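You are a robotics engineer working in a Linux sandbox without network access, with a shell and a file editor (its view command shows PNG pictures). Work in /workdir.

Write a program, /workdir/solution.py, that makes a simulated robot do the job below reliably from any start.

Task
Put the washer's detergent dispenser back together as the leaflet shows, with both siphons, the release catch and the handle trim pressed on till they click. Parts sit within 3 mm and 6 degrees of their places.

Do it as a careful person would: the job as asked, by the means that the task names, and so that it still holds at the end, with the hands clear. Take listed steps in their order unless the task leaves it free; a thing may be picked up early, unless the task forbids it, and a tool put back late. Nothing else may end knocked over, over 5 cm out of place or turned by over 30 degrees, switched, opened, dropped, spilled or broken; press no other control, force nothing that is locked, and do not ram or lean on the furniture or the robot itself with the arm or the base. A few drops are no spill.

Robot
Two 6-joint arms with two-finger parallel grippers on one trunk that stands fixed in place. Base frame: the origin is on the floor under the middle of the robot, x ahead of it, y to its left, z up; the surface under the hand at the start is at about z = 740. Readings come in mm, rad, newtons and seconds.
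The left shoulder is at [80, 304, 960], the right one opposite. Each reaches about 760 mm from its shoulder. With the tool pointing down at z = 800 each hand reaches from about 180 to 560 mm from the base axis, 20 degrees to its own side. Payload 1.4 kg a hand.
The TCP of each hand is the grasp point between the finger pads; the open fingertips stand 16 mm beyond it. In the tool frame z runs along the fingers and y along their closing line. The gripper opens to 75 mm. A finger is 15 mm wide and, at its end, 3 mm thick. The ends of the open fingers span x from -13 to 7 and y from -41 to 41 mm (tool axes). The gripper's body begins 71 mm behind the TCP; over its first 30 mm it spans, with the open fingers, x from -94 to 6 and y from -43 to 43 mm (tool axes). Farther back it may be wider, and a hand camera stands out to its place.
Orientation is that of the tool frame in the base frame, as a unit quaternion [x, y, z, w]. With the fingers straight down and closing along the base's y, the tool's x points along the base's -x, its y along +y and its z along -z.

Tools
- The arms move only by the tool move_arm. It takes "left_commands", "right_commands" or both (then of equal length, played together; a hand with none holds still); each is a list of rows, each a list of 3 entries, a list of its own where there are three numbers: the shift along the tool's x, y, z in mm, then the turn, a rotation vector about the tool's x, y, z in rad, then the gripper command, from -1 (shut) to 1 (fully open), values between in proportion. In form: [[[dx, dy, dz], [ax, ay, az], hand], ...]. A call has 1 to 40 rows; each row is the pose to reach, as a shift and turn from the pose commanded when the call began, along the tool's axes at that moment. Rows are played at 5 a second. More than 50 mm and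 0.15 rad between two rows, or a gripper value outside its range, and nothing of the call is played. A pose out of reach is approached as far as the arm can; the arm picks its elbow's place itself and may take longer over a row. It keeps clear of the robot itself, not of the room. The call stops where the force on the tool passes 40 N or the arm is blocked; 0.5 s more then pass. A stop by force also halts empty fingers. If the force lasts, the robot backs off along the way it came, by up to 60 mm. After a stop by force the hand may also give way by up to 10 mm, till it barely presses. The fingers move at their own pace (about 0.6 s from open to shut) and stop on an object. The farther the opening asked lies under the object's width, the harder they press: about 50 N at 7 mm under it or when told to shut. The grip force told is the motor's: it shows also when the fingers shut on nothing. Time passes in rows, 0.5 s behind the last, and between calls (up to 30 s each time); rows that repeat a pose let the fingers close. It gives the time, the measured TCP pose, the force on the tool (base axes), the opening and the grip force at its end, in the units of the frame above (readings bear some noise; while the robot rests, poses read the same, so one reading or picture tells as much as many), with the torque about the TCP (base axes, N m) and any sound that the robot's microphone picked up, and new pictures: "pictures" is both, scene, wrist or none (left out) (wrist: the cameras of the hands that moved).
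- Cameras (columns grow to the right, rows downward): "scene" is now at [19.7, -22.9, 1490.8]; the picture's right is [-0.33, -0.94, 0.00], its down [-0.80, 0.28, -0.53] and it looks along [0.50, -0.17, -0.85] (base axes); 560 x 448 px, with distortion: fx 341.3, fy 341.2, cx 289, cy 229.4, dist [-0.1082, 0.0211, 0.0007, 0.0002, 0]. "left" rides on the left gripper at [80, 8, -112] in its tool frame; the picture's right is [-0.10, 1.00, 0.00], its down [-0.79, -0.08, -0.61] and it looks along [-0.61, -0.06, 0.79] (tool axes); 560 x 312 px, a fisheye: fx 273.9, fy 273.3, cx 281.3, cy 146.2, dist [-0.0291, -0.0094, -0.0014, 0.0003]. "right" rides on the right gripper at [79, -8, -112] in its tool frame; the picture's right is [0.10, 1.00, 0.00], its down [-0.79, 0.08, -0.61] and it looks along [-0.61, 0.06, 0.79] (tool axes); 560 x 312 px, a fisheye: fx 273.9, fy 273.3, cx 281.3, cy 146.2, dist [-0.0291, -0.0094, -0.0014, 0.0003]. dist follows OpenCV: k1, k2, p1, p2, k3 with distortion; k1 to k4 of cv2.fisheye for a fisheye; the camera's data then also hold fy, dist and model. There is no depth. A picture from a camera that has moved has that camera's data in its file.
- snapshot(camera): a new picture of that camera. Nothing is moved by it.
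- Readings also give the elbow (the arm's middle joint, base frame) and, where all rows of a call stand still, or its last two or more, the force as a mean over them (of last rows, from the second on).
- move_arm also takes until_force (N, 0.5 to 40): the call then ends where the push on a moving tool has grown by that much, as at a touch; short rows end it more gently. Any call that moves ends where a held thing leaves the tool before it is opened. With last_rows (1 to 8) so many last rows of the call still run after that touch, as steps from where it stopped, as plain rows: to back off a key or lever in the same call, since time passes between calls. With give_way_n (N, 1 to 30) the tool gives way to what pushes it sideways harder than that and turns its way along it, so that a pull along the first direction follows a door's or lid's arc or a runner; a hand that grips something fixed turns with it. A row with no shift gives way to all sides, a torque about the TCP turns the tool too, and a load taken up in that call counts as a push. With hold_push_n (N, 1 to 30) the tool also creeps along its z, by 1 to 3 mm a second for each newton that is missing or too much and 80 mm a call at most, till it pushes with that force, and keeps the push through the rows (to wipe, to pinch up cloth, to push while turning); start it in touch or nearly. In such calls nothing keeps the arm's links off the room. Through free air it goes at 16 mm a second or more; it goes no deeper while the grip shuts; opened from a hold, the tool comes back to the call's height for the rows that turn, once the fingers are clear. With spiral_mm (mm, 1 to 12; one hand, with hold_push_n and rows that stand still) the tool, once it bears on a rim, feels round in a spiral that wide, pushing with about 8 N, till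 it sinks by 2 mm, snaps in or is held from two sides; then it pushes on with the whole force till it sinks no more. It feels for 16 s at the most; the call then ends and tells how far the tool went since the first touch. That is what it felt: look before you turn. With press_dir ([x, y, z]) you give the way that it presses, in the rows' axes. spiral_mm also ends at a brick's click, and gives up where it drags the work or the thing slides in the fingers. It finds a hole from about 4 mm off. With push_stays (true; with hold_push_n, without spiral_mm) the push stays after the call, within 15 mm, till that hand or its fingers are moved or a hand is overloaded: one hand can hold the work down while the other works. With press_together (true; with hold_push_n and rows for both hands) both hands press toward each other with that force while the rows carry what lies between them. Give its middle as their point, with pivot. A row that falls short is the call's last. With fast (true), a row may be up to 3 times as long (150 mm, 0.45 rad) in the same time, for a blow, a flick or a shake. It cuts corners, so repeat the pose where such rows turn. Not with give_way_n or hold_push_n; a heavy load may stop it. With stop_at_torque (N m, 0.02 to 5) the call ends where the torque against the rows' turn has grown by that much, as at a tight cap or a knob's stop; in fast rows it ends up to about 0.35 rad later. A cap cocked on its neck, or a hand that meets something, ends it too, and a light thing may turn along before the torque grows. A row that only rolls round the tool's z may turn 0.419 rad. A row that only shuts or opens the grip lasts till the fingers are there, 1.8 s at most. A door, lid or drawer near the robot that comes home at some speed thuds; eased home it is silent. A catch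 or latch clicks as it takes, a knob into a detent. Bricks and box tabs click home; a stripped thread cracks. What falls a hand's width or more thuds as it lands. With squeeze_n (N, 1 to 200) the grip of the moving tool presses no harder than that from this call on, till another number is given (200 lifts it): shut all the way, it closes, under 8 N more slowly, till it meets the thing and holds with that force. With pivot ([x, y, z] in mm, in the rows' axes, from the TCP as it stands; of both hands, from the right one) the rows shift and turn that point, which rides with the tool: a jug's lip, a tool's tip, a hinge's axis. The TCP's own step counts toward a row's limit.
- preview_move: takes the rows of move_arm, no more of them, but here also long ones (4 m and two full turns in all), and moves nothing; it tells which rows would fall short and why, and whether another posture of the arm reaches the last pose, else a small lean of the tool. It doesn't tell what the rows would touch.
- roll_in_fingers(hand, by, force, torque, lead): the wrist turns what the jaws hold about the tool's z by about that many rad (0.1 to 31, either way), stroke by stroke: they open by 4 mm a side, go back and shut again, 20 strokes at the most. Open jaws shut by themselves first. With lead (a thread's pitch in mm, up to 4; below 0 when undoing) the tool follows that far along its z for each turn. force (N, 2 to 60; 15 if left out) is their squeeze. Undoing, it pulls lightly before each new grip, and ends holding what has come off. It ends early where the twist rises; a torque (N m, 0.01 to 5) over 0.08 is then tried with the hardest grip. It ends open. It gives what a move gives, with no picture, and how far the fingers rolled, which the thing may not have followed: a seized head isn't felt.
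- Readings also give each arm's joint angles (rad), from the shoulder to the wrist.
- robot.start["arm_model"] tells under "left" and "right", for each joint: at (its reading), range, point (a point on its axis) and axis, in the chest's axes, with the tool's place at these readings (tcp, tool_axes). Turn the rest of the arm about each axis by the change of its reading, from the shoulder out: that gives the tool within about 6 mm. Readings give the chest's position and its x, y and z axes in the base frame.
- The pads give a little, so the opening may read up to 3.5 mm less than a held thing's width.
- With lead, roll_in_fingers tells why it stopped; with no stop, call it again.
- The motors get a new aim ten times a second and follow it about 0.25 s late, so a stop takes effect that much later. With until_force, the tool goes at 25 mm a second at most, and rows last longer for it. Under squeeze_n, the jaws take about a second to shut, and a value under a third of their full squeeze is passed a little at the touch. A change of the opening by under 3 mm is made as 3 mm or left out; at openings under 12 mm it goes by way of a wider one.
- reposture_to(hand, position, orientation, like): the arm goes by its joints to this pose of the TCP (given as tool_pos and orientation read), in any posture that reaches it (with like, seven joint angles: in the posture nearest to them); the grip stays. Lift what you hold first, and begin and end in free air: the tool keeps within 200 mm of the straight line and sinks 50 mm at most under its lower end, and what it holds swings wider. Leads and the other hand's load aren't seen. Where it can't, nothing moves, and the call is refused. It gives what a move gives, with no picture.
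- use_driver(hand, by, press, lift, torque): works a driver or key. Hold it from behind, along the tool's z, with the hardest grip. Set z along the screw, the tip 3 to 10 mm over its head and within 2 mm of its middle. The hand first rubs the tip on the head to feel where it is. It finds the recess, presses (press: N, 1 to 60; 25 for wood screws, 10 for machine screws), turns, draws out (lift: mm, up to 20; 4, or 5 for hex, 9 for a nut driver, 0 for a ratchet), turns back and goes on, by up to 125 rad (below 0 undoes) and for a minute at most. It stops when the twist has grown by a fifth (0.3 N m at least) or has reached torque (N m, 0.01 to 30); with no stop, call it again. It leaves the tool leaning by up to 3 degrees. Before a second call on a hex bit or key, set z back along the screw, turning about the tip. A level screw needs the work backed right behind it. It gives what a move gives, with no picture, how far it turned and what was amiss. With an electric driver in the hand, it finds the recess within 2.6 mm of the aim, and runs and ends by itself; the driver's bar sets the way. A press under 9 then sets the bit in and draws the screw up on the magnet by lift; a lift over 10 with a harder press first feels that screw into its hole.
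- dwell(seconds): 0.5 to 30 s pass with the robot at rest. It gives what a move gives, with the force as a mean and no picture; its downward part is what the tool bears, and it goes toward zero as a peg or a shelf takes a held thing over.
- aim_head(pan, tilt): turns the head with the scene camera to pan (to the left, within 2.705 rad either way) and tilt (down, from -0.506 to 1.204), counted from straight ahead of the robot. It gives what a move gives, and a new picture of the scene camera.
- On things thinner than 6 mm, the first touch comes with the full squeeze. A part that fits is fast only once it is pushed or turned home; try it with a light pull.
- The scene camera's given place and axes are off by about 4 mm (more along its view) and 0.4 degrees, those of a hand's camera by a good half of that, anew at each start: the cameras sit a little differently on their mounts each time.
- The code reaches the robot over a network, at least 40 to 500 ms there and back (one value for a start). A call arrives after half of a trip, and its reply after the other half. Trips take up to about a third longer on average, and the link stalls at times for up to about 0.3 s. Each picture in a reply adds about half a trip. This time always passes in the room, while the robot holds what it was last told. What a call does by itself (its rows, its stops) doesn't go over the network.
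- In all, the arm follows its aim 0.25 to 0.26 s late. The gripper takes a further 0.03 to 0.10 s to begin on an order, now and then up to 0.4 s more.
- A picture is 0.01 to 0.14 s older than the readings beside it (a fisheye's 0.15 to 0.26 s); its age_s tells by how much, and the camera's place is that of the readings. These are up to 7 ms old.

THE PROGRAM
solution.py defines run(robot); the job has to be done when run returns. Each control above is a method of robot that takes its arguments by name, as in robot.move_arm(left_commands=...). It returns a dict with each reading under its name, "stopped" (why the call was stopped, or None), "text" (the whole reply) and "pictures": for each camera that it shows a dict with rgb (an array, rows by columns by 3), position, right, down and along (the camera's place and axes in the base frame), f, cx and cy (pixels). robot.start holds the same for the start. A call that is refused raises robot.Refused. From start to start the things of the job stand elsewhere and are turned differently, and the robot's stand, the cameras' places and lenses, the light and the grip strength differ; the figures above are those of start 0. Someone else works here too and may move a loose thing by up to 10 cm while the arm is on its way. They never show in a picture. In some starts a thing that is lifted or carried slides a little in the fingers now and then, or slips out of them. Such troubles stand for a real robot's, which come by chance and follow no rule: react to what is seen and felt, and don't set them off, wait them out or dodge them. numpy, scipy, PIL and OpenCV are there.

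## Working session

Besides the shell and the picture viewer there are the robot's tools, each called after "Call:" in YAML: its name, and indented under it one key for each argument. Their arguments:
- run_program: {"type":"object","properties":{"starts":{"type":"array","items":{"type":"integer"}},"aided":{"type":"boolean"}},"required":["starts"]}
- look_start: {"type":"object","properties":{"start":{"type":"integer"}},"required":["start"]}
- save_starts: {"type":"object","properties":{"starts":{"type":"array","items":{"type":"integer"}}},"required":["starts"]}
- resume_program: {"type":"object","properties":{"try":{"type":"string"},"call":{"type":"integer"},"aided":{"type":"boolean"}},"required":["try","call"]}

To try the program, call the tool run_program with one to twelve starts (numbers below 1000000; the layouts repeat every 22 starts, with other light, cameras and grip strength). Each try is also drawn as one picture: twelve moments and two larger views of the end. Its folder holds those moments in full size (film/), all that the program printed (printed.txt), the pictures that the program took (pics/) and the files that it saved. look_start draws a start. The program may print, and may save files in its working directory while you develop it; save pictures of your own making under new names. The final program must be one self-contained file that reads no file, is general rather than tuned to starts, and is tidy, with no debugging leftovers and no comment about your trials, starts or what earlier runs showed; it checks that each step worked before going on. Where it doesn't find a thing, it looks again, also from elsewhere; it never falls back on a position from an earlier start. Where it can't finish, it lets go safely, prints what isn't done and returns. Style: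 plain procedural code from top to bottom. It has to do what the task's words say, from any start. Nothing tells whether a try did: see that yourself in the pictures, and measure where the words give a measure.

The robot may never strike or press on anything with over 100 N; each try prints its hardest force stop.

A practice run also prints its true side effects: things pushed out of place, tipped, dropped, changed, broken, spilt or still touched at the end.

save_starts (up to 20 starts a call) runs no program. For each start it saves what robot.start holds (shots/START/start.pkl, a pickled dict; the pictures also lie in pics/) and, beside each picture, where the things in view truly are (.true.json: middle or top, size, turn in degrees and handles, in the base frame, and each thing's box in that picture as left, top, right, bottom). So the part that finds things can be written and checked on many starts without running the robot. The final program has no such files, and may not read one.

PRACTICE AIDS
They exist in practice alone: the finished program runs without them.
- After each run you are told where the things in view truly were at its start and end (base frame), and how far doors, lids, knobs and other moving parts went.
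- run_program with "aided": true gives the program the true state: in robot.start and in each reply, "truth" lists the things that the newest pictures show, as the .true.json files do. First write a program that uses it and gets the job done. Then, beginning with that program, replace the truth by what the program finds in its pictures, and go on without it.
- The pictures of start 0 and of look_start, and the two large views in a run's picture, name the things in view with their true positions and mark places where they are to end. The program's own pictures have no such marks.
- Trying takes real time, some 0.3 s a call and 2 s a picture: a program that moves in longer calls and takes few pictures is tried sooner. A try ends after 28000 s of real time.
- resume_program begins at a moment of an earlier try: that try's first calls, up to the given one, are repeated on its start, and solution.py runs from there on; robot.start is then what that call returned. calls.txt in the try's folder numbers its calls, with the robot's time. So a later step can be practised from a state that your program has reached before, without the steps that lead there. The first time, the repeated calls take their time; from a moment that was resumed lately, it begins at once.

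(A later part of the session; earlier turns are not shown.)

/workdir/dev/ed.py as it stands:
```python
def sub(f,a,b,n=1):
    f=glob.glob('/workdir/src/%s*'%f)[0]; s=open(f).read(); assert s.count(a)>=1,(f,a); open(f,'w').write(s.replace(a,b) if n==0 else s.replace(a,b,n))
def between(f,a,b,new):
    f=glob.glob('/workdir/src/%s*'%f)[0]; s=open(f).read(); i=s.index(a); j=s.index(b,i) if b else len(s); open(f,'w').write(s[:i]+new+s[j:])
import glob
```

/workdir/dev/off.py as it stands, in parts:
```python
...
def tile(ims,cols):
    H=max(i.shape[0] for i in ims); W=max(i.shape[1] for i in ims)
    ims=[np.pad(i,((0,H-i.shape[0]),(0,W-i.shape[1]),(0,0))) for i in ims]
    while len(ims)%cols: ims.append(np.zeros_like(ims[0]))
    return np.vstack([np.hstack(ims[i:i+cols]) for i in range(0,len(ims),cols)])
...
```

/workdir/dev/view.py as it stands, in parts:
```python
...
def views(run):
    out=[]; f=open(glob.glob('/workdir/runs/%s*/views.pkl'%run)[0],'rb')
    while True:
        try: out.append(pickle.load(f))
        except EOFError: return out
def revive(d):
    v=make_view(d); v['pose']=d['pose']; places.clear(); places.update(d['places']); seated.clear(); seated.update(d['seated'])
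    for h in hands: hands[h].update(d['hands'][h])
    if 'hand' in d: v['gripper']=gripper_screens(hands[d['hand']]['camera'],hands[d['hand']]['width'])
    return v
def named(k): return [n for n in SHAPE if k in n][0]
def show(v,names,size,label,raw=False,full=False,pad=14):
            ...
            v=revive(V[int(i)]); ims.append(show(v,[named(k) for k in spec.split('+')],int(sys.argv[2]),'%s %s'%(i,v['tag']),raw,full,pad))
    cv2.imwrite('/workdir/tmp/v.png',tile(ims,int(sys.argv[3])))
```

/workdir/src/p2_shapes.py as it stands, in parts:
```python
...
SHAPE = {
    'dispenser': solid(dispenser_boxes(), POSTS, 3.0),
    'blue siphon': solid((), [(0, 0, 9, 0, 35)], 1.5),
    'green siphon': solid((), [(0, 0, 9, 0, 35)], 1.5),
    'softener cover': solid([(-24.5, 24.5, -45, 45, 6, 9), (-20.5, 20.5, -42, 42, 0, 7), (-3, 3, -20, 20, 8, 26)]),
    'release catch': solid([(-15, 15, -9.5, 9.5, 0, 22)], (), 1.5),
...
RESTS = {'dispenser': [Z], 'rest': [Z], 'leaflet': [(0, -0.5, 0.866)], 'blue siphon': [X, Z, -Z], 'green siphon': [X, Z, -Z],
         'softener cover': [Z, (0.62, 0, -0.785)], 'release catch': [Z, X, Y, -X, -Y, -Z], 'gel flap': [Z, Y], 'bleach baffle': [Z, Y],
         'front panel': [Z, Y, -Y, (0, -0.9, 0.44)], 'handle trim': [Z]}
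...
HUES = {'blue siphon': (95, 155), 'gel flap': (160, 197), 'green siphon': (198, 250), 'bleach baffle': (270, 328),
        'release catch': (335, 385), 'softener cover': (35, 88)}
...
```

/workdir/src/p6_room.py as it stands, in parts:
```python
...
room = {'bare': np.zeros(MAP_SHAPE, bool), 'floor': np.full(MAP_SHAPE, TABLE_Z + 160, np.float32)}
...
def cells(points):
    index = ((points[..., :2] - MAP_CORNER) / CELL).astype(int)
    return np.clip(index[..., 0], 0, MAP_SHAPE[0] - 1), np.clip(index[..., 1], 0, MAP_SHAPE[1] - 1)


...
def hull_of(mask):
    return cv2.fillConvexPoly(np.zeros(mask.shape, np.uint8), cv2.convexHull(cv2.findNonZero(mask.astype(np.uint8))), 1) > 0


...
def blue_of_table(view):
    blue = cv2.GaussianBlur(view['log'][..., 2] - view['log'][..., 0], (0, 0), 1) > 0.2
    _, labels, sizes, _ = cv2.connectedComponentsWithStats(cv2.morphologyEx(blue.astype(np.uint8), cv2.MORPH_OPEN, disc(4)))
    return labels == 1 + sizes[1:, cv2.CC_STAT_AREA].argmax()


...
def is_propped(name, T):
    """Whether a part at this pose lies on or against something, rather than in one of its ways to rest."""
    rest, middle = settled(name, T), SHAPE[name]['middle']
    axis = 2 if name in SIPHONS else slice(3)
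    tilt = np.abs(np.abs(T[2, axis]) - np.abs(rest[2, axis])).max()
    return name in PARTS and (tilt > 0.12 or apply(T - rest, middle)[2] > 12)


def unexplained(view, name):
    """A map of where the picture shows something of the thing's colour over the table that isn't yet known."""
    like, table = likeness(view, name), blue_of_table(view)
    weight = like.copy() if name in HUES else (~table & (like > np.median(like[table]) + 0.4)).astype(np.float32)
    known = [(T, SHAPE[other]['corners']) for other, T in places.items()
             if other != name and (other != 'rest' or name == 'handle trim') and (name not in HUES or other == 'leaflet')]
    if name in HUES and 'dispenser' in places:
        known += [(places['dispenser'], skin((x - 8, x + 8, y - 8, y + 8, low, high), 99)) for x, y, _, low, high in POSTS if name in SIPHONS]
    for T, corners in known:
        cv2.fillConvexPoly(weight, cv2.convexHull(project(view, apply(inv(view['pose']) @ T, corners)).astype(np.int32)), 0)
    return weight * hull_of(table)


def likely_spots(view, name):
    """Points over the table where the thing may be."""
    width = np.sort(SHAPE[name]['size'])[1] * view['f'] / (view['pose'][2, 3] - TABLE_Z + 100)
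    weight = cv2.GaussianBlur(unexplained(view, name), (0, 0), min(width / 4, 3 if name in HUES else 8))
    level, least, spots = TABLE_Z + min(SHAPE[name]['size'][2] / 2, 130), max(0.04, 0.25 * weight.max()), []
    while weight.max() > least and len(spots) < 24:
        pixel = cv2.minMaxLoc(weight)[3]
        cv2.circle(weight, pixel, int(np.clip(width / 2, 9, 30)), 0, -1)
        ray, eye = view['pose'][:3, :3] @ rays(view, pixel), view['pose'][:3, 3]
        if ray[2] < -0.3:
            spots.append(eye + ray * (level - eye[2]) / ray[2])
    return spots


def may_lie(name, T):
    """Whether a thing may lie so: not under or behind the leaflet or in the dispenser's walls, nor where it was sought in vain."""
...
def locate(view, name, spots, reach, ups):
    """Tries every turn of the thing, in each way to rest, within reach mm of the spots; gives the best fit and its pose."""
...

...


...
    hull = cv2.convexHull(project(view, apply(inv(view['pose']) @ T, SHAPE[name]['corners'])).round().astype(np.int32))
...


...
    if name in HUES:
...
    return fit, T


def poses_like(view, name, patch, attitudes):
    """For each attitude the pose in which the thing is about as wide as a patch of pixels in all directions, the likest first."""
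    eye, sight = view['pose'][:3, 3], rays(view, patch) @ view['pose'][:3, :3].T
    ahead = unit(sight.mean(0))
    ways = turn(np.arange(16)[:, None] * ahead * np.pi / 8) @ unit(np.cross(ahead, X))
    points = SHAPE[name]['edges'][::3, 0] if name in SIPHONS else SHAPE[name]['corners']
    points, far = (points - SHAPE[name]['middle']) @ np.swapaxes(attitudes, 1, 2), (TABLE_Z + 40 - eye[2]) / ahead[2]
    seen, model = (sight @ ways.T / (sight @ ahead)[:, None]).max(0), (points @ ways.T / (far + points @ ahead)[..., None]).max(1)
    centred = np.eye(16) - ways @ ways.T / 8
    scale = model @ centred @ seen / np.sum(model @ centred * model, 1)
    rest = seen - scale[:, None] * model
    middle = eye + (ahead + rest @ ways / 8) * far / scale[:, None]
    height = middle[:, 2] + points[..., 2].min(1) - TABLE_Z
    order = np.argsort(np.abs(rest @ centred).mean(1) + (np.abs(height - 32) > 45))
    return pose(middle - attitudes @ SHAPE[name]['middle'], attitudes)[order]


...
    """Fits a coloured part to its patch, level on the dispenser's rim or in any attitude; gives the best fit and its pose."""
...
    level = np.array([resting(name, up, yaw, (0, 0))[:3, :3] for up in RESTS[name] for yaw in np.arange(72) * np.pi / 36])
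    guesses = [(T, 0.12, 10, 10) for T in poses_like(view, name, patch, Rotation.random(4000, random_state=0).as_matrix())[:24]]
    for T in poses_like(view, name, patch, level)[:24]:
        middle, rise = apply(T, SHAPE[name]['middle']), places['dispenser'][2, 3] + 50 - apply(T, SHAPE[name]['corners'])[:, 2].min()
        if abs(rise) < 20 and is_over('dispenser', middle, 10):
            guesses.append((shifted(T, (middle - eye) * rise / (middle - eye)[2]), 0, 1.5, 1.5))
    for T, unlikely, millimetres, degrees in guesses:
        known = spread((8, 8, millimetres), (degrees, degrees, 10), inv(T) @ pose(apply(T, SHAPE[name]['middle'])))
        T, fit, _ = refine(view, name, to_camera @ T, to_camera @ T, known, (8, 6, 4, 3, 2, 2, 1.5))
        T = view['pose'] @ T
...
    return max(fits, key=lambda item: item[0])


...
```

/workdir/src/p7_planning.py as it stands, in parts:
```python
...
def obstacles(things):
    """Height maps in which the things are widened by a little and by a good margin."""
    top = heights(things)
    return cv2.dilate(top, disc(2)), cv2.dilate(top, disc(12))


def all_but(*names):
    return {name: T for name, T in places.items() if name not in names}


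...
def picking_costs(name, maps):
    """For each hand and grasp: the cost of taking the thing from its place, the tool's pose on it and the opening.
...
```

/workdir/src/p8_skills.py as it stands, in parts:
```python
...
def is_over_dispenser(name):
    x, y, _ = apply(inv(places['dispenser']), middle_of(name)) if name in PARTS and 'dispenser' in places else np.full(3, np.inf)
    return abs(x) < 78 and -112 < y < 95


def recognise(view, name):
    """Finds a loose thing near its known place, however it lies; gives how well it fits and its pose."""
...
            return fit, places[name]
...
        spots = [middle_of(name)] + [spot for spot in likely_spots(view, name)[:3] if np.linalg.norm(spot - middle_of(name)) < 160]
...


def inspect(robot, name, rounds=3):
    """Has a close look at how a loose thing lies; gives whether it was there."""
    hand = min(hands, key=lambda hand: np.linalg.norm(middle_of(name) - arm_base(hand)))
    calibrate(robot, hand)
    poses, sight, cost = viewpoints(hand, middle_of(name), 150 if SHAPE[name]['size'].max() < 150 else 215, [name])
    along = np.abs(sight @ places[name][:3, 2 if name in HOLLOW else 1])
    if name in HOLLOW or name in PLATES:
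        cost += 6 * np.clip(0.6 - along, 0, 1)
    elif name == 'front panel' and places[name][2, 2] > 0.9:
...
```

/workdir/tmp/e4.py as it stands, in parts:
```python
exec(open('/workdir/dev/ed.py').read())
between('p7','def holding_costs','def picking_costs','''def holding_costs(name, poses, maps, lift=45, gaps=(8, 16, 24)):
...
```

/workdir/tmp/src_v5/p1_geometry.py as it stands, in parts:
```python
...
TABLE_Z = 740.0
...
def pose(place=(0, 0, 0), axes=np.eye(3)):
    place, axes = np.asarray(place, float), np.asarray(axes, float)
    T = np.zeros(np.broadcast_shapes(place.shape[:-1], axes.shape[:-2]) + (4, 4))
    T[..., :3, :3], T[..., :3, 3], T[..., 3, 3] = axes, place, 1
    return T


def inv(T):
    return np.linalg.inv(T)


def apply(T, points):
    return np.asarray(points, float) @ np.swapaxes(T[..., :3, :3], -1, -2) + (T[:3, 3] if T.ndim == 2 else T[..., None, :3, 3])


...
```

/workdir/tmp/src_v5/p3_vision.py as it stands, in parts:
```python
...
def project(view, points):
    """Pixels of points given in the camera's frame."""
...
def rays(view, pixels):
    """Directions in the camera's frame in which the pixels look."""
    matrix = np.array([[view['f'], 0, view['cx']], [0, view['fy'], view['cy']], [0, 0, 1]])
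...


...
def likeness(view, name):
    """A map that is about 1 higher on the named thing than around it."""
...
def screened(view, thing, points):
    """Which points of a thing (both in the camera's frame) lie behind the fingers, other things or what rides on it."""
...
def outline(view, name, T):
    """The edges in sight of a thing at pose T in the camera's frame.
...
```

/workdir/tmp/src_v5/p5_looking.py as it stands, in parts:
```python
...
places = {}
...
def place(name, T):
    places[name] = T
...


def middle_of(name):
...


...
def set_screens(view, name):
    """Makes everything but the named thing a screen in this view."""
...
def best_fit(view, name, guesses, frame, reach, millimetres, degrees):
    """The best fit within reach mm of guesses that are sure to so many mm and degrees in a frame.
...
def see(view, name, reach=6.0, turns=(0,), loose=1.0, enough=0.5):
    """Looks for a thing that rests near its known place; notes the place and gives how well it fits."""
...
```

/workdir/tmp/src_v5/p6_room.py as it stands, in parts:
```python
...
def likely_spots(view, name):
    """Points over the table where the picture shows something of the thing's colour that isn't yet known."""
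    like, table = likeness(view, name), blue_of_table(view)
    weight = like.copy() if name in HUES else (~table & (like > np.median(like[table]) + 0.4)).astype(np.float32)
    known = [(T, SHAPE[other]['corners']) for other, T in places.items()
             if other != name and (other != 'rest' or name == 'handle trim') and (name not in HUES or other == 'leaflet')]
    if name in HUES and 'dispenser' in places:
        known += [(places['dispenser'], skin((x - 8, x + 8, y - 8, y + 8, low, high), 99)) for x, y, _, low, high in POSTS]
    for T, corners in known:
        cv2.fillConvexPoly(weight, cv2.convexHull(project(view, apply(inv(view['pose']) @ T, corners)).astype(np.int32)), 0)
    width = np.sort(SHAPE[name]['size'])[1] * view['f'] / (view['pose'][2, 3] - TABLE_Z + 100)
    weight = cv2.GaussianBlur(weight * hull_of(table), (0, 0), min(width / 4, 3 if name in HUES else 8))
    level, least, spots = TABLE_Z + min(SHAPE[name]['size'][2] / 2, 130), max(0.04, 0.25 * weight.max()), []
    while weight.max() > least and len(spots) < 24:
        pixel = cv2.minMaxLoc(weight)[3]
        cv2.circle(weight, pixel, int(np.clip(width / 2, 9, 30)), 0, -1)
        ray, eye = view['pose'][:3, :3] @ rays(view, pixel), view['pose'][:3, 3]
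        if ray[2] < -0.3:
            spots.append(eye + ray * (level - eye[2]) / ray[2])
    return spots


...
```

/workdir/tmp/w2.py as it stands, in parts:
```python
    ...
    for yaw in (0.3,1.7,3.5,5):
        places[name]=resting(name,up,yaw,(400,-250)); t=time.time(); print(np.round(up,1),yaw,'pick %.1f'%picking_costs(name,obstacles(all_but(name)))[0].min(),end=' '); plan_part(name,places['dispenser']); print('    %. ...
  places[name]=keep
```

```bash
cd /workdir && cat > tmp/e.py <<'E'
exec(open('/workdir/dev/ed.py').read())
between('p6','def colour_patch','def poses_like','''def colour_patches(view, name):
    """A map that numbers the patches of a part's colour, and the count of pixels in each."""
    if (name, 'patches') not in view['maps']:
        labels = cv2.connectedComponents((unexplained(view, name) > 0.5).astype(np.uint8))[1]
        view['maps'][name, 'patches'] = labels, np.bincount(labels[labels > 0], minlength=1)
    return view['maps'][name, 'patches']


def pixels_on(view, name, T):
    hull = cv2.convexHull(project(view, apply(inv(view['pose']) @ T, SHAPE[name]['corners'])).round().astype(np.int32))
    return cv2.fillConvexPoly(np.zeros(view['rgb'].shape[:2], np.uint8), hull, 1) > 0


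def credible(view, name, fit, T):
    """A fit with its pose, rated lower where a coloured part's patch reaches well beyond it."""
    if name in HUES:
        labels, sizes = colour_patches(view, name)
        covered = np.bincount(labels[pixels_on(view, name, T) & (labels > 0)], minlength=1)
        fit *= min(1, 0.1 + (covered.max() + 1) / (sizes[covered.argmax()] + 1))
    return fit, T


''')
sub('p6','''def locate_propped(view, name, patch):
    """Fits a coloured part to its patch, level on the dispenser's rim or in any attitude; gives the best fit and its pose."""
    set_screens(view, name)
    eye, to_camera, fits = view['pose'][:3, 3], inv(view['pose']), []
''','''def locate_propped(view, name):
    """Fits a coloured part to its patch, level on the dispenser's rim or in any attitude; gives the best fit and its pose."""
    labels, sizes = colour_patches(view, name)
    if sizes.max() < 150:
        return 0.0, places[name]
    patch, eye, to_camera, fits = np.argwhere(labels == sizes.argmax())[:, ::-1], view['pose'][:3, 3], inv(view['pose']), []
''')
sub('p6',"fits.append(((fit - unlikely) * share_covered(view, name, T, patch) * may_lie(name, T), T))","fits.append(credible(view, name, (fit - unlikely) * may_lie(name, T), T))")
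between('p8','def recognise(','def inspect(','''def recognise(view, name):
    """Finds a loose thing near its known place, however it lies; gives how well it fits and its pose."""
    if is_over_dispenser(name) or is_propped(name, places[name]):
        fit = see(view, name, 10, (-8, 0, 8), 4)
        if credible(view, name, fit, places[name])[0] > 0.62 and may_lie(name, places[name]):
            return fit, places[name]
    found = [credible(view, name, *locate(view, name, [middle_of(name)], 25, [places[name][2, :3]]))]
    if found[0][0] < 0.85:
        spots = [middle_of(name)] + [spot for spot in likely_spots(view, name)[:3] if np.linalg.norm(spot - middle_of(name)) < 160]
        found.append(credible(view, name, *locate(view, name, spots[:1 if found[0][0] > 0.7 else 4], 30, RESTS[name])))
    fit, T = found[-1] if found[-1][0] > found[0][0] + 0.08 else found[0]
    if fit < 0.8 and name in HUES:
        found.append(locate_propped(view, name))
    elif fit < 0.8 and name == 'front panel':
        askew, better, _ = best_fit(view, name, [T], pose(apply(T, SHAPE[name]['middle'])), 10, 8, 8)
        found.append((better - 0.1, askew))
    return found[-1] if found[-1][0] > fit + 0.08 else (fit, T)


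''')
E
python tmp/e.py; cat > tmp/r5.py <<'E'
import sys,zlib,time; A=sys.argv; __name__='x'; exec(open('/workdir/dev/view.py').read())
import re
# credibility of all accepted inspections
tot=0
for d in sorted(glob.glob('/workdir/runs/02[78]_*')):
    if not glob.glob(d+'/views.pkl'): continue
    txt=open(d+'/printed.txt',errors='replace').read(); V=views(d.split('/')[-1])
    for m in re.finditer(r'inspect (.*?) (left|right) ([\d.]+) .*\n#(\d+) ',txt):
        n,f,i=m.group(1),float(m.group(3)),int(m.group(4))
        if f<0.62 or V[i]['tag']!='inspect': continue
        v=revive(V[i]); c=credible(v,n,1,places[n])[0]; tot+=1; ml=may_lie(n,places[n]); pr=is_propped(n,places[n])
        if c<0.97 or not ml or pr or f<0.8: print(d[-12:],i,n,f,'cred %.2f'%c,'' if ml else 'NOLIE','PROP' if pr else '')
print(tot)
E
python tmp/r5.py
```

```text
027_start199 71 green siphon 0.75 cred 1.00  
027_start200 136 handle trim 0.63 cred 1.00 NOLIE 
027_start202 126 front panel 0.69 cred 1.00  
027_start203 194 front panel 0.73 cred 1.00  
027_start203 196 front panel 0.77 cred 1.00  
027_start203 198 front panel 0.69 cred 1.00  
027_start203 200 front panel 0.76 cred 1.00  
027_start203 202 front panel 0.75 cred 1.00  
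027_start203 204 front panel 0.72 cred 1.00  
027_start203 206 front panel 0.75 cred 1.00  
027_start203 208 front panel 0.73 cred 1.00  
027_start203 210 front panel 0.71 cred 1.00  
027_start203 212 front panel 0.72 cred 1.00  
027_start203 214 front panel 0.67 cred 1.00  
027_start204 83 softener cover 0.76 cred 1.00  
027_start206 117 bleach baffle 0.79 cred 1.00  
027_start211 130 bleach baffle 0.77 cred 1.00  
027_start211 141 front panel 0.67 cred 1.00  
027_start211 173 gel flap 0.78 cred 1.00  
027_start211 175 gel flap 0.65 cred 1.00  
027_start211 217 bleach baffle 0.71 cred 1.00  
027_start215 130 bleach baffle 0.75 cred 1.00  
028_start220 15 blue siphon 0.71 cred 1.00  
028_start220 43 green siphon 0.78 cred 1.00  
028_start220 93 release catch 0.87 cred 1.00  PROP
028_start220 109 release catch 0.86 cred 1.00  PROP
028_start220 125 release catch 0.9 cred 1.00  PROP
028_start220 155 gel flap 0.67 cred 1.00  
028_start220 157 gel flap 0.71 cred 1.00  
028_start220 170 gel flap 0.77 cred 1.00  
028_start220 191 bleach baffle 0.7 cred 1.00  
028_start220 202 front panel 0.78 cred 1.00  
028_start227 19 green siphon 0.79 cred 1.00  
028_start231 111 release catch 0.73 cred 1.00  
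028_start232 45 green siphon 0.76 cred 1.00  
028_start234 22 blue siphon 0.78 cred 1.00  
028_start234 40 blue siphon 0.67 cred 1.00  
028_start234 57 blue siphon 0.69 cred 1.00  
028_start234 75 blue siphon 0.63 cred 1.00  
028_start234 93 blue siphon 0.76 cred 1.00  
028_start234 111 blue siphon 0.71 cred 1.00  
028_start234 129 blue siphon 0.65 cred 1.00  
028_start234 148 blue siphon 0.65 cred 1.00  
028_start234 165 blue siphon 0.69 cred 1.00  
028_start234 184 blue siphon 0.63 cred 1.00  
028_start234 202 blue siphon 0.69 cred 1.00  
028_start234 220 blue siphon 0.67 cred 1.00  
028_start236 67 green siphon 0.74 cred 1.00  
028_start238 52 green siphon 0.74 cred 1.00  
028_start238 182 front panel 0.67 cred 1.00  
028_start239 28 blue siphon 0.77 cred 1.00  
028_start239 123 front panel 0.69 cred 1.00  
028_start239 155 handle trim 0.79 cred 1.00  
369
```

```bash
cd /workdir && cat > tmp/e.py <<'E'
exec(open('/workdir/dev/ed.py').read())
sub('p6','''    for T, unlikely, millimetres, degrees in guesses:
''','''    props = obstacles(all_but(name))[1]
    for T, unlikely, millimetres, degrees in guesses:
''')
sub('p6','''        T = view['pose'] @ T
        fits.append(credible(view, name, (fit - unlikely) * may_lie(name, T), T))''','''        T = view['pose'] @ T
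        points = apply(T, SHAPE[name]['edges'][:, 0])
        borne = (props[cells(points)] > np.maximum(points[:, 2] - 8, TABLE_Z)).any()
        fits.append(credible(view, name, (fit - unlikely) * borne * may_lie(name, T), T))''')
E
python tmp/e.py; cat > tmp/r6.py <<'E'
import sys,zlib,time; A=sys.argv; __name__='x'; exec(open('/workdir/dev/view.py').read())
ims=[]; cache={}
for c in A[1:]:
    s,i,n=c.split(':'); i=int(i); n=named(n)
    if s not in cache: cache={s:views(s.replace('_','_start'))}
    V=cache[s]; v=revive(V[i]); room.update(pickle.loads(zlib.decompress(V[i]['room']))); t0=time.time()
    f,T=recognise(v,n); places[n]=T
    t=[t for t in V[min(i+3,len(V)-1)]['truth'] if t['name']==n]
    cost=picking_costs(n,obstacles(all_but(n)))[0].min()
    print(c,'%.2f'%f,middle_of(n).round(),'tilt %.0f'%np.degrees(np.arccos(T[2,2])),'PROP' if is_propped(n,T) else '','pick %.1f'%cost,'true',[(x['centre'],x['tilt']) for x in t],'%.0fs'%(time.time()-t0))
    ims.append(show(v,[n],250,c,False,False,40))
cv2.imwrite('/workdir/tmp/v.png',tile(ims,7))
E
python tmp/r6.py 028_220:93:catch 029_243:84:panel 029_243:124:catch 029_244:42:catch 029_244:53:trim 029_244:66:cover 029_245:125:flap 029_246:146:flap 029_250:77:cover 029_250:90:panel 029_250:172:baffle 029_255:62:trim 029_255:195:baffle 029_256:128:baffle
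```

```text
028_220:93:catch 0.85 [ 594. -343.  793.] tilt 1 PROP pick 0.3 true [([589.0, -340.0, 795.0], 0)] 0s
029_243:84:panel 0.46 [435. 395. 755.] tilt 90  pick 1.0 true [([627.0, 237.0, 758.0], 102)] 5s
029_243:124:catch 0.88 [462. 124. 752.] tilt 0  pick inf true [([469.0, 47.0, 781.0], 1)] 0s
029_244:42:catch 0.92 [ 514. -247.  751.] tilt 0  pick 1.4 true [([512.0, -254.0, 805.0], 1)] 0s
029_244:53:trim 0.68 [ 339. -269.  747.] tilt 1  pick 1.2 true [([354.0, -298.0, 798.0], 1)] 0s
029_244:66:cover 0.86 [ 448. -330.  789.] tilt 163 PROP pick inf true [([449.0, -325.0, 804.0], 9)] 4s
029_245:125:flap 0.49 [463. 192. 742.] tilt 90  pick inf true [([442.0, 190.0, 753.0], 105)] 3s
029_246:146:flap 0.81 [374.  17. 772.] tilt 1  pick 0.6 true [([345.0, 20.0, 792.0], 94)] 0s
029_250:77:cover 0.96 [369. -88. 806.] tilt 0 PROP pick 0.0 true [([368.0, -88.0, 805.0], 1)] 4s
029_250:90:panel 0.86 [499. 266. 759.] tilt 97 PROP pick 1.0 true [([502.0, 263.0, 759.0], 107)] 3s
029_250:172:baffle 0.25 [314.  19. 781.] tilt 0  pick 0.0 true [([342.0, 17.0, 805.0], 59)] 1s
029_255:62:trim 0.92 [319.  83. 747.] tilt 0  pick inf true [([373.0, -18.0, 798.0], 1)] 1s
029_255:195:baffle 0.22 [390.  50. 781.] tilt 0  pick 0.0 true [([415.0, 58.0, 806.0], 56)] 1s
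029_256:128:baffle 0.41 [540. 280. 749.] tilt 90  pick 0.9 true [([525.0, 321.0, 809.0], 64)] 2s
```

View /workdir/tmp/v.png

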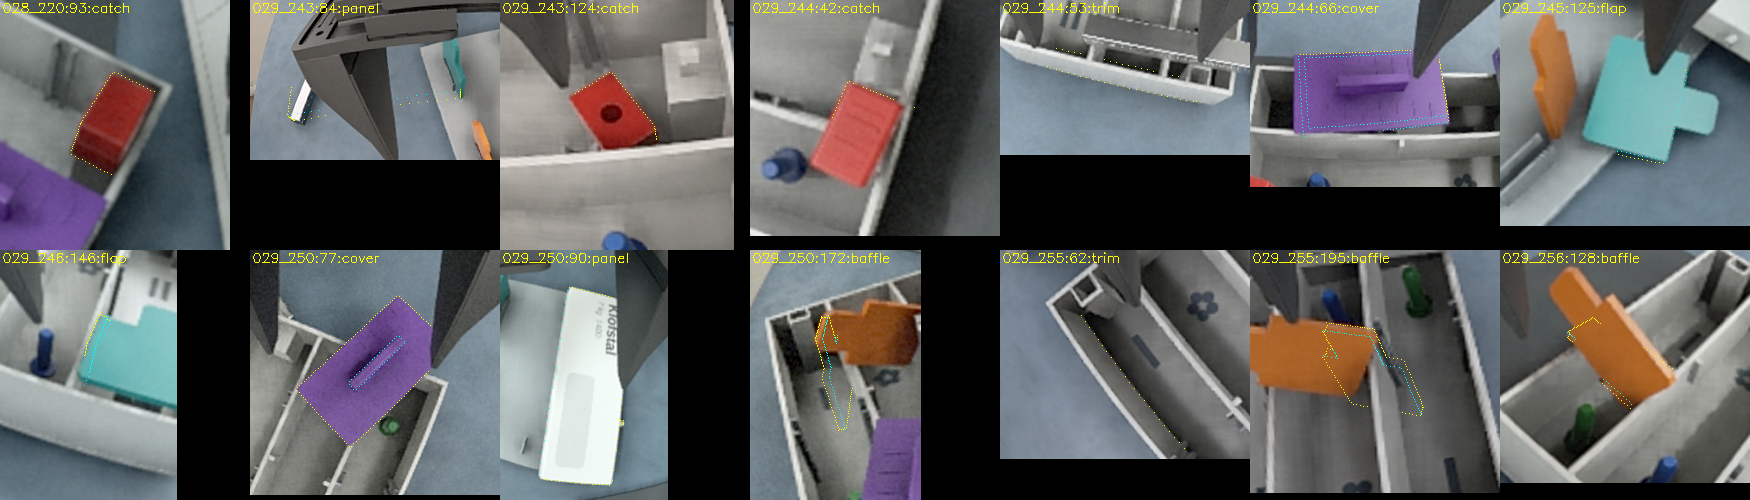

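```bash
cd /workdir && cat > tmp/e.py <<'E'
exec(open('/workdir/dev/ed.py').read())
sub('p6','''    like, table = likeness(view, name), blue_of_table(view)
    weight = like.copy() if name in HUES else (~table & (like > np.median(like[table]) + 0.4)).astype(np.float32)''','''    like, table = likeness(view, name), blue_of_table(view)
    weight = like.copy() if name in HUES else (~table & (like > np.median(like[table]) + 0.4)).astype(np.float32)''')
sub('p6',"of the thing's colour over the table that","of the thing's colour that")
sub('p6',"    return weight * hull_of(table)\n","    return weight\n")
sub('p6',"cv2.GaussianBlur(unexplained(view, name), (0, 0)","cv2.GaussianBlur(unexplained(view, name) * hull_of(blue_of_table(view)), (0, 0)")
between('p6','def colour_patches','def poses_like','''def colour_patch(view, name):
    """The pixels of the largest patch of a part's colour that lies near its known place."""
    if (name, 'patch') not in view['maps']:
        _, labels, sizes, centres = cv2.connectedComponentsWithStats((unexplained(view, name) > 0.5).astype(np.uint8))
        sight, (*_, height) = rays(view, centres[np.isfinite(centres).all(1)]) @ view['pose'][:3, :3].T, view['pose'][:3, 3]
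        spots = view['pose'][:3, 3] + sight * (TABLE_Z + 30 - height) / np.minimum(sight[:, 2:], -0.01)
        sizes = sizes[:, cv2.CC_STAT_AREA] * (np.linalg.norm(spots - middle_of(name), axis=1) < 160) * (np.arange(len(spots)) > 0)
        view['maps'][name, 'patch'] = np.argwhere((labels == sizes.argmax()) & (sizes.max() > 150))[:, ::-1]
    return view['maps'][name, 'patch']


def credible(view, name, fit, T):
    """A fit with its pose, rated lower where it leaves much of the part's colour unexplained, or little of the trim in sight."""
    seen = inv(view['pose']) @ T
    if name == 'handle trim':
        fit *= min(1, outline(view, name, seen)[4] / 0.6)
    elif name in HUES and len(colour_patch(view, name)):
        points, (u, v) = apply(seen, SHAPE[name]['skin'][::3]), colour_patch(view, name).T
        pixels = project(view, points[~screened(view, seen, points)]).astype(np.int32)
        covered = np.zeros(view['rgb'].shape[:2], np.uint8)
        if len(pixels):
            cv2.fillConvexPoly(covered, cv2.convexHull(pixels), 1)
        fit *= min(1, 0.2 + covered[v, u].mean())
    return fit, T


''')
sub('p6','''    labels, sizes = colour_patches(view, name)
    if sizes.max() < 150:
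        return 0.0, places[name]
    patch, eye, to_camera, fits = np.argwhere(labels == sizes.argmax())[:, ::-1], view['pose'][:3, 3], inv(view['pose']), []
''','''    patch, eye, to_camera, fits = colour_patch(view, name), view['pose'][:3, 3], inv(view['pose']), []
''')
sub('p6',"sight, (*_, height) = rays(view, centres[np.isfinite(centres).all(1)]) @ view['pose'][:3, :3].T, view['pose'][:3, 3]","eye, sight = view['pose'][:3, 3], rays(view, centres) @ view['pose'][:3, :3].T")
sub('p6',"spots = view['pose'][:3, 3] + sight * (TABLE_Z + 30 - height)","spots = eye + sight * (TABLE_Z + 30 - eye[2])")
sub('p8',"    if fit < 0.8 and name in HUES:\n","    if fit < 0.8 and name in HUES and len(colour_patch(view, name)):\n")
E
python tmp/e.py; sed -i 's/c=credible(v,n,1/set_screens(v,n); c=credible(v,n,1/; s/ or f<0.8:/:/' tmp/r5.py; python tmp/r5.py;  python tmp/r6.py 029_243:124:catch 029_244:42:catch 029_244:53:trim 029_244:66:cover 029_245:125:flap 029_246:146:flap 029_250:77:cover 029_250:114:flap 029_250:172:baffle 029_255:62:trim 029_255:195:baffle 029_256:128:baffle 029_243:106:flap 029_248:112:catch
```

```text
027_start200 136 handle trim 0.63 cred 0.45 NOLIE 
027_start211 173 gel flap 0.78 cred 0.67  
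027_start211 175 gel flap 0.65 cred 0.91  
028_start220 93 release catch 0.87 cred 1.00  PROP
028_start220 109 release catch 0.86 cred 1.00  PROP
028_start220 125 release catch 0.9 cred 1.00  PROP
028_start220 191 bleach baffle 0.7 cred 0.20  
028_start231 111 release catch 0.73 cred 0.32  
369
029_243:124:catch 0.88 [462. 124. 752.] tilt 0  pick inf true [([469.0, 47.0, 781.0], 1)] 0s
029_244:42:catch 0.98 [ 514. -255.  804.] tilt 180 PROP pick 0.0 true [([512.0, -254.0, 805.0], 1)] 2s
029_244:53:trim 0.68 [ 339. -269.  747.] tilt 1  pick 1.2 true [([354.0, -298.0, 798.0], 1)] 0s
029_244:66:cover 0.85 [ 448. -330.  789.] tilt 164 PROP pick inf true [([449.0, -325.0, 804.0], 9)] 4s
029_245:125:flap 0.54 [442. 193. 755.] tilt 90 PROP pick 0.7 true [([442.0, 190.0, 753.0], 105)] 3s
029_246:146:flap 0.89 [347.  22. 797.] tilt 94 PROP pick 0.8 true [([345.0, 20.0, 792.0], 94)] 3s
029_250:77:cover 0.96 [369. -88. 806.] tilt 0 PROP pick 0.0 true [([368.0, -88.0, 805.0], 1)] 5s
029_250:114:flap 0.00 [436.  -8. 779.] tilt 0  pick 0.1 true [([496.0, 52.0, 773.0], 90)] 3s
029_250:172:baffle 0.05 [314.  19. 781.] tilt 0  pick 0.0 true [([342.0, 17.0, 805.0], 59)] 2s
029_255:62:trim 0.48 [319.  83. 747.] tilt 0  pick inf true [([373.0, -18.0, 798.0], 1)] 1s
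029_255:195:baffle 0.82 [415.  57. 810.] tilt 57 PROP pick 0.1 true [([415.0, 58.0, 806.0], 56)] 3s
029_256:128:baffle 0.81 [526. 323. 809.] tilt 64 PROP pick 0.1 true [([525.0, 321.0, 809.0], 64)] 3s
029_243:106:flap 0.86 [567. 186. 770.] tilt 102 PROP pick 0.4 true [([565.0, 186.0, 770.0], 101)] 3s
029_248:112:catch 0.00 [364. -84. 758.] tilt 0  pick inf true [([359.0, -218.0, 756.0], 91)] 1s
```

View /workdir/tmp/v.png

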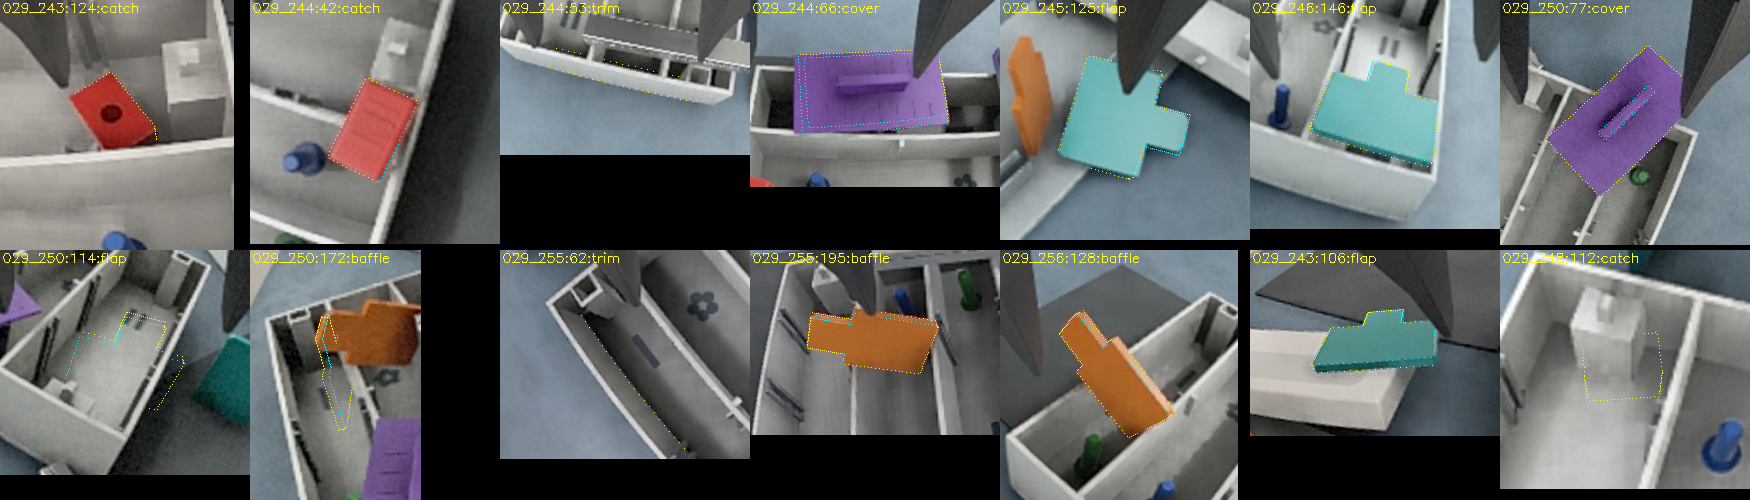

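```bash
cd /workdir && cat > tmp/r7.py <<'E'
import sys,zlib,time; A=sys.argv; __name__='x'; exec(open('/workdir/dev/view.py').read())
ims=[]
for c in A[1:]:
    s,i,n=c.split(':'); i=int(i); n=named(n); V=views(s.replace('_','_start')); v=revive(V[i]); p=colour_patch(v,n)
    ims.append(show(v,[n],440,c,False,True)); v['rgb']=v['rgb'].copy(); v['rgb'][p[:,1],p[:,0]]=(255,0,255); ims.append(show(v,[n],440,c,False,True))
cv2.imwrite('/workdir/tmp/v.png',tile(ims,4))
E
python tmp/r7.py 028_220:191:baffle 028_231:111:catch 027_211:173:flap 029_250:172:baffle
```

```text
(no output)
```

View /workdir/tmp/v.png

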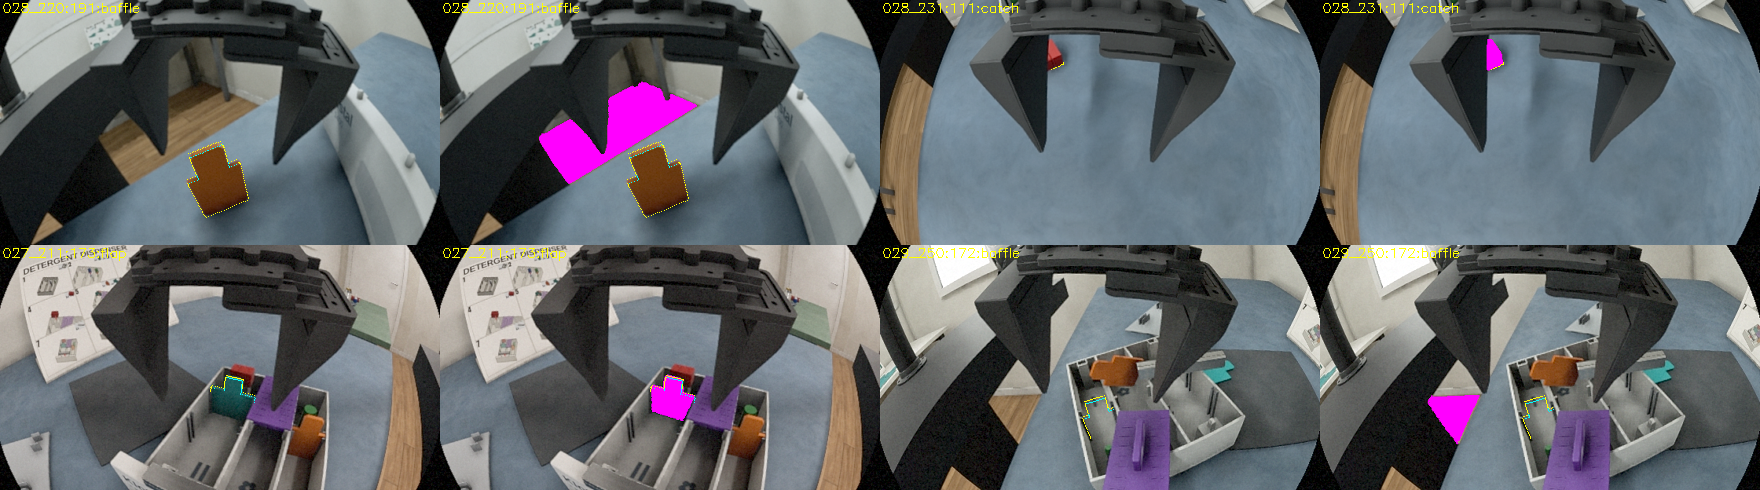

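```bash
cd /workdir && ls && wc -l src/*.py && cp -r src tmp/src_v6a
```

```text
dev
pics
runs
shots
solution.py
src
start0
tmp
   121 src/p1_geometry.py
   147 src/p2_shapes.py
   251 src/p3_vision.py
   129 src/p4_moves.py
   186 src/p5_looking.py
   228 src/p6_room.py
   364 src/p7_planning.py
   563 src/p8_skills.py
    88 src/p9_run.py
  2077 total
```

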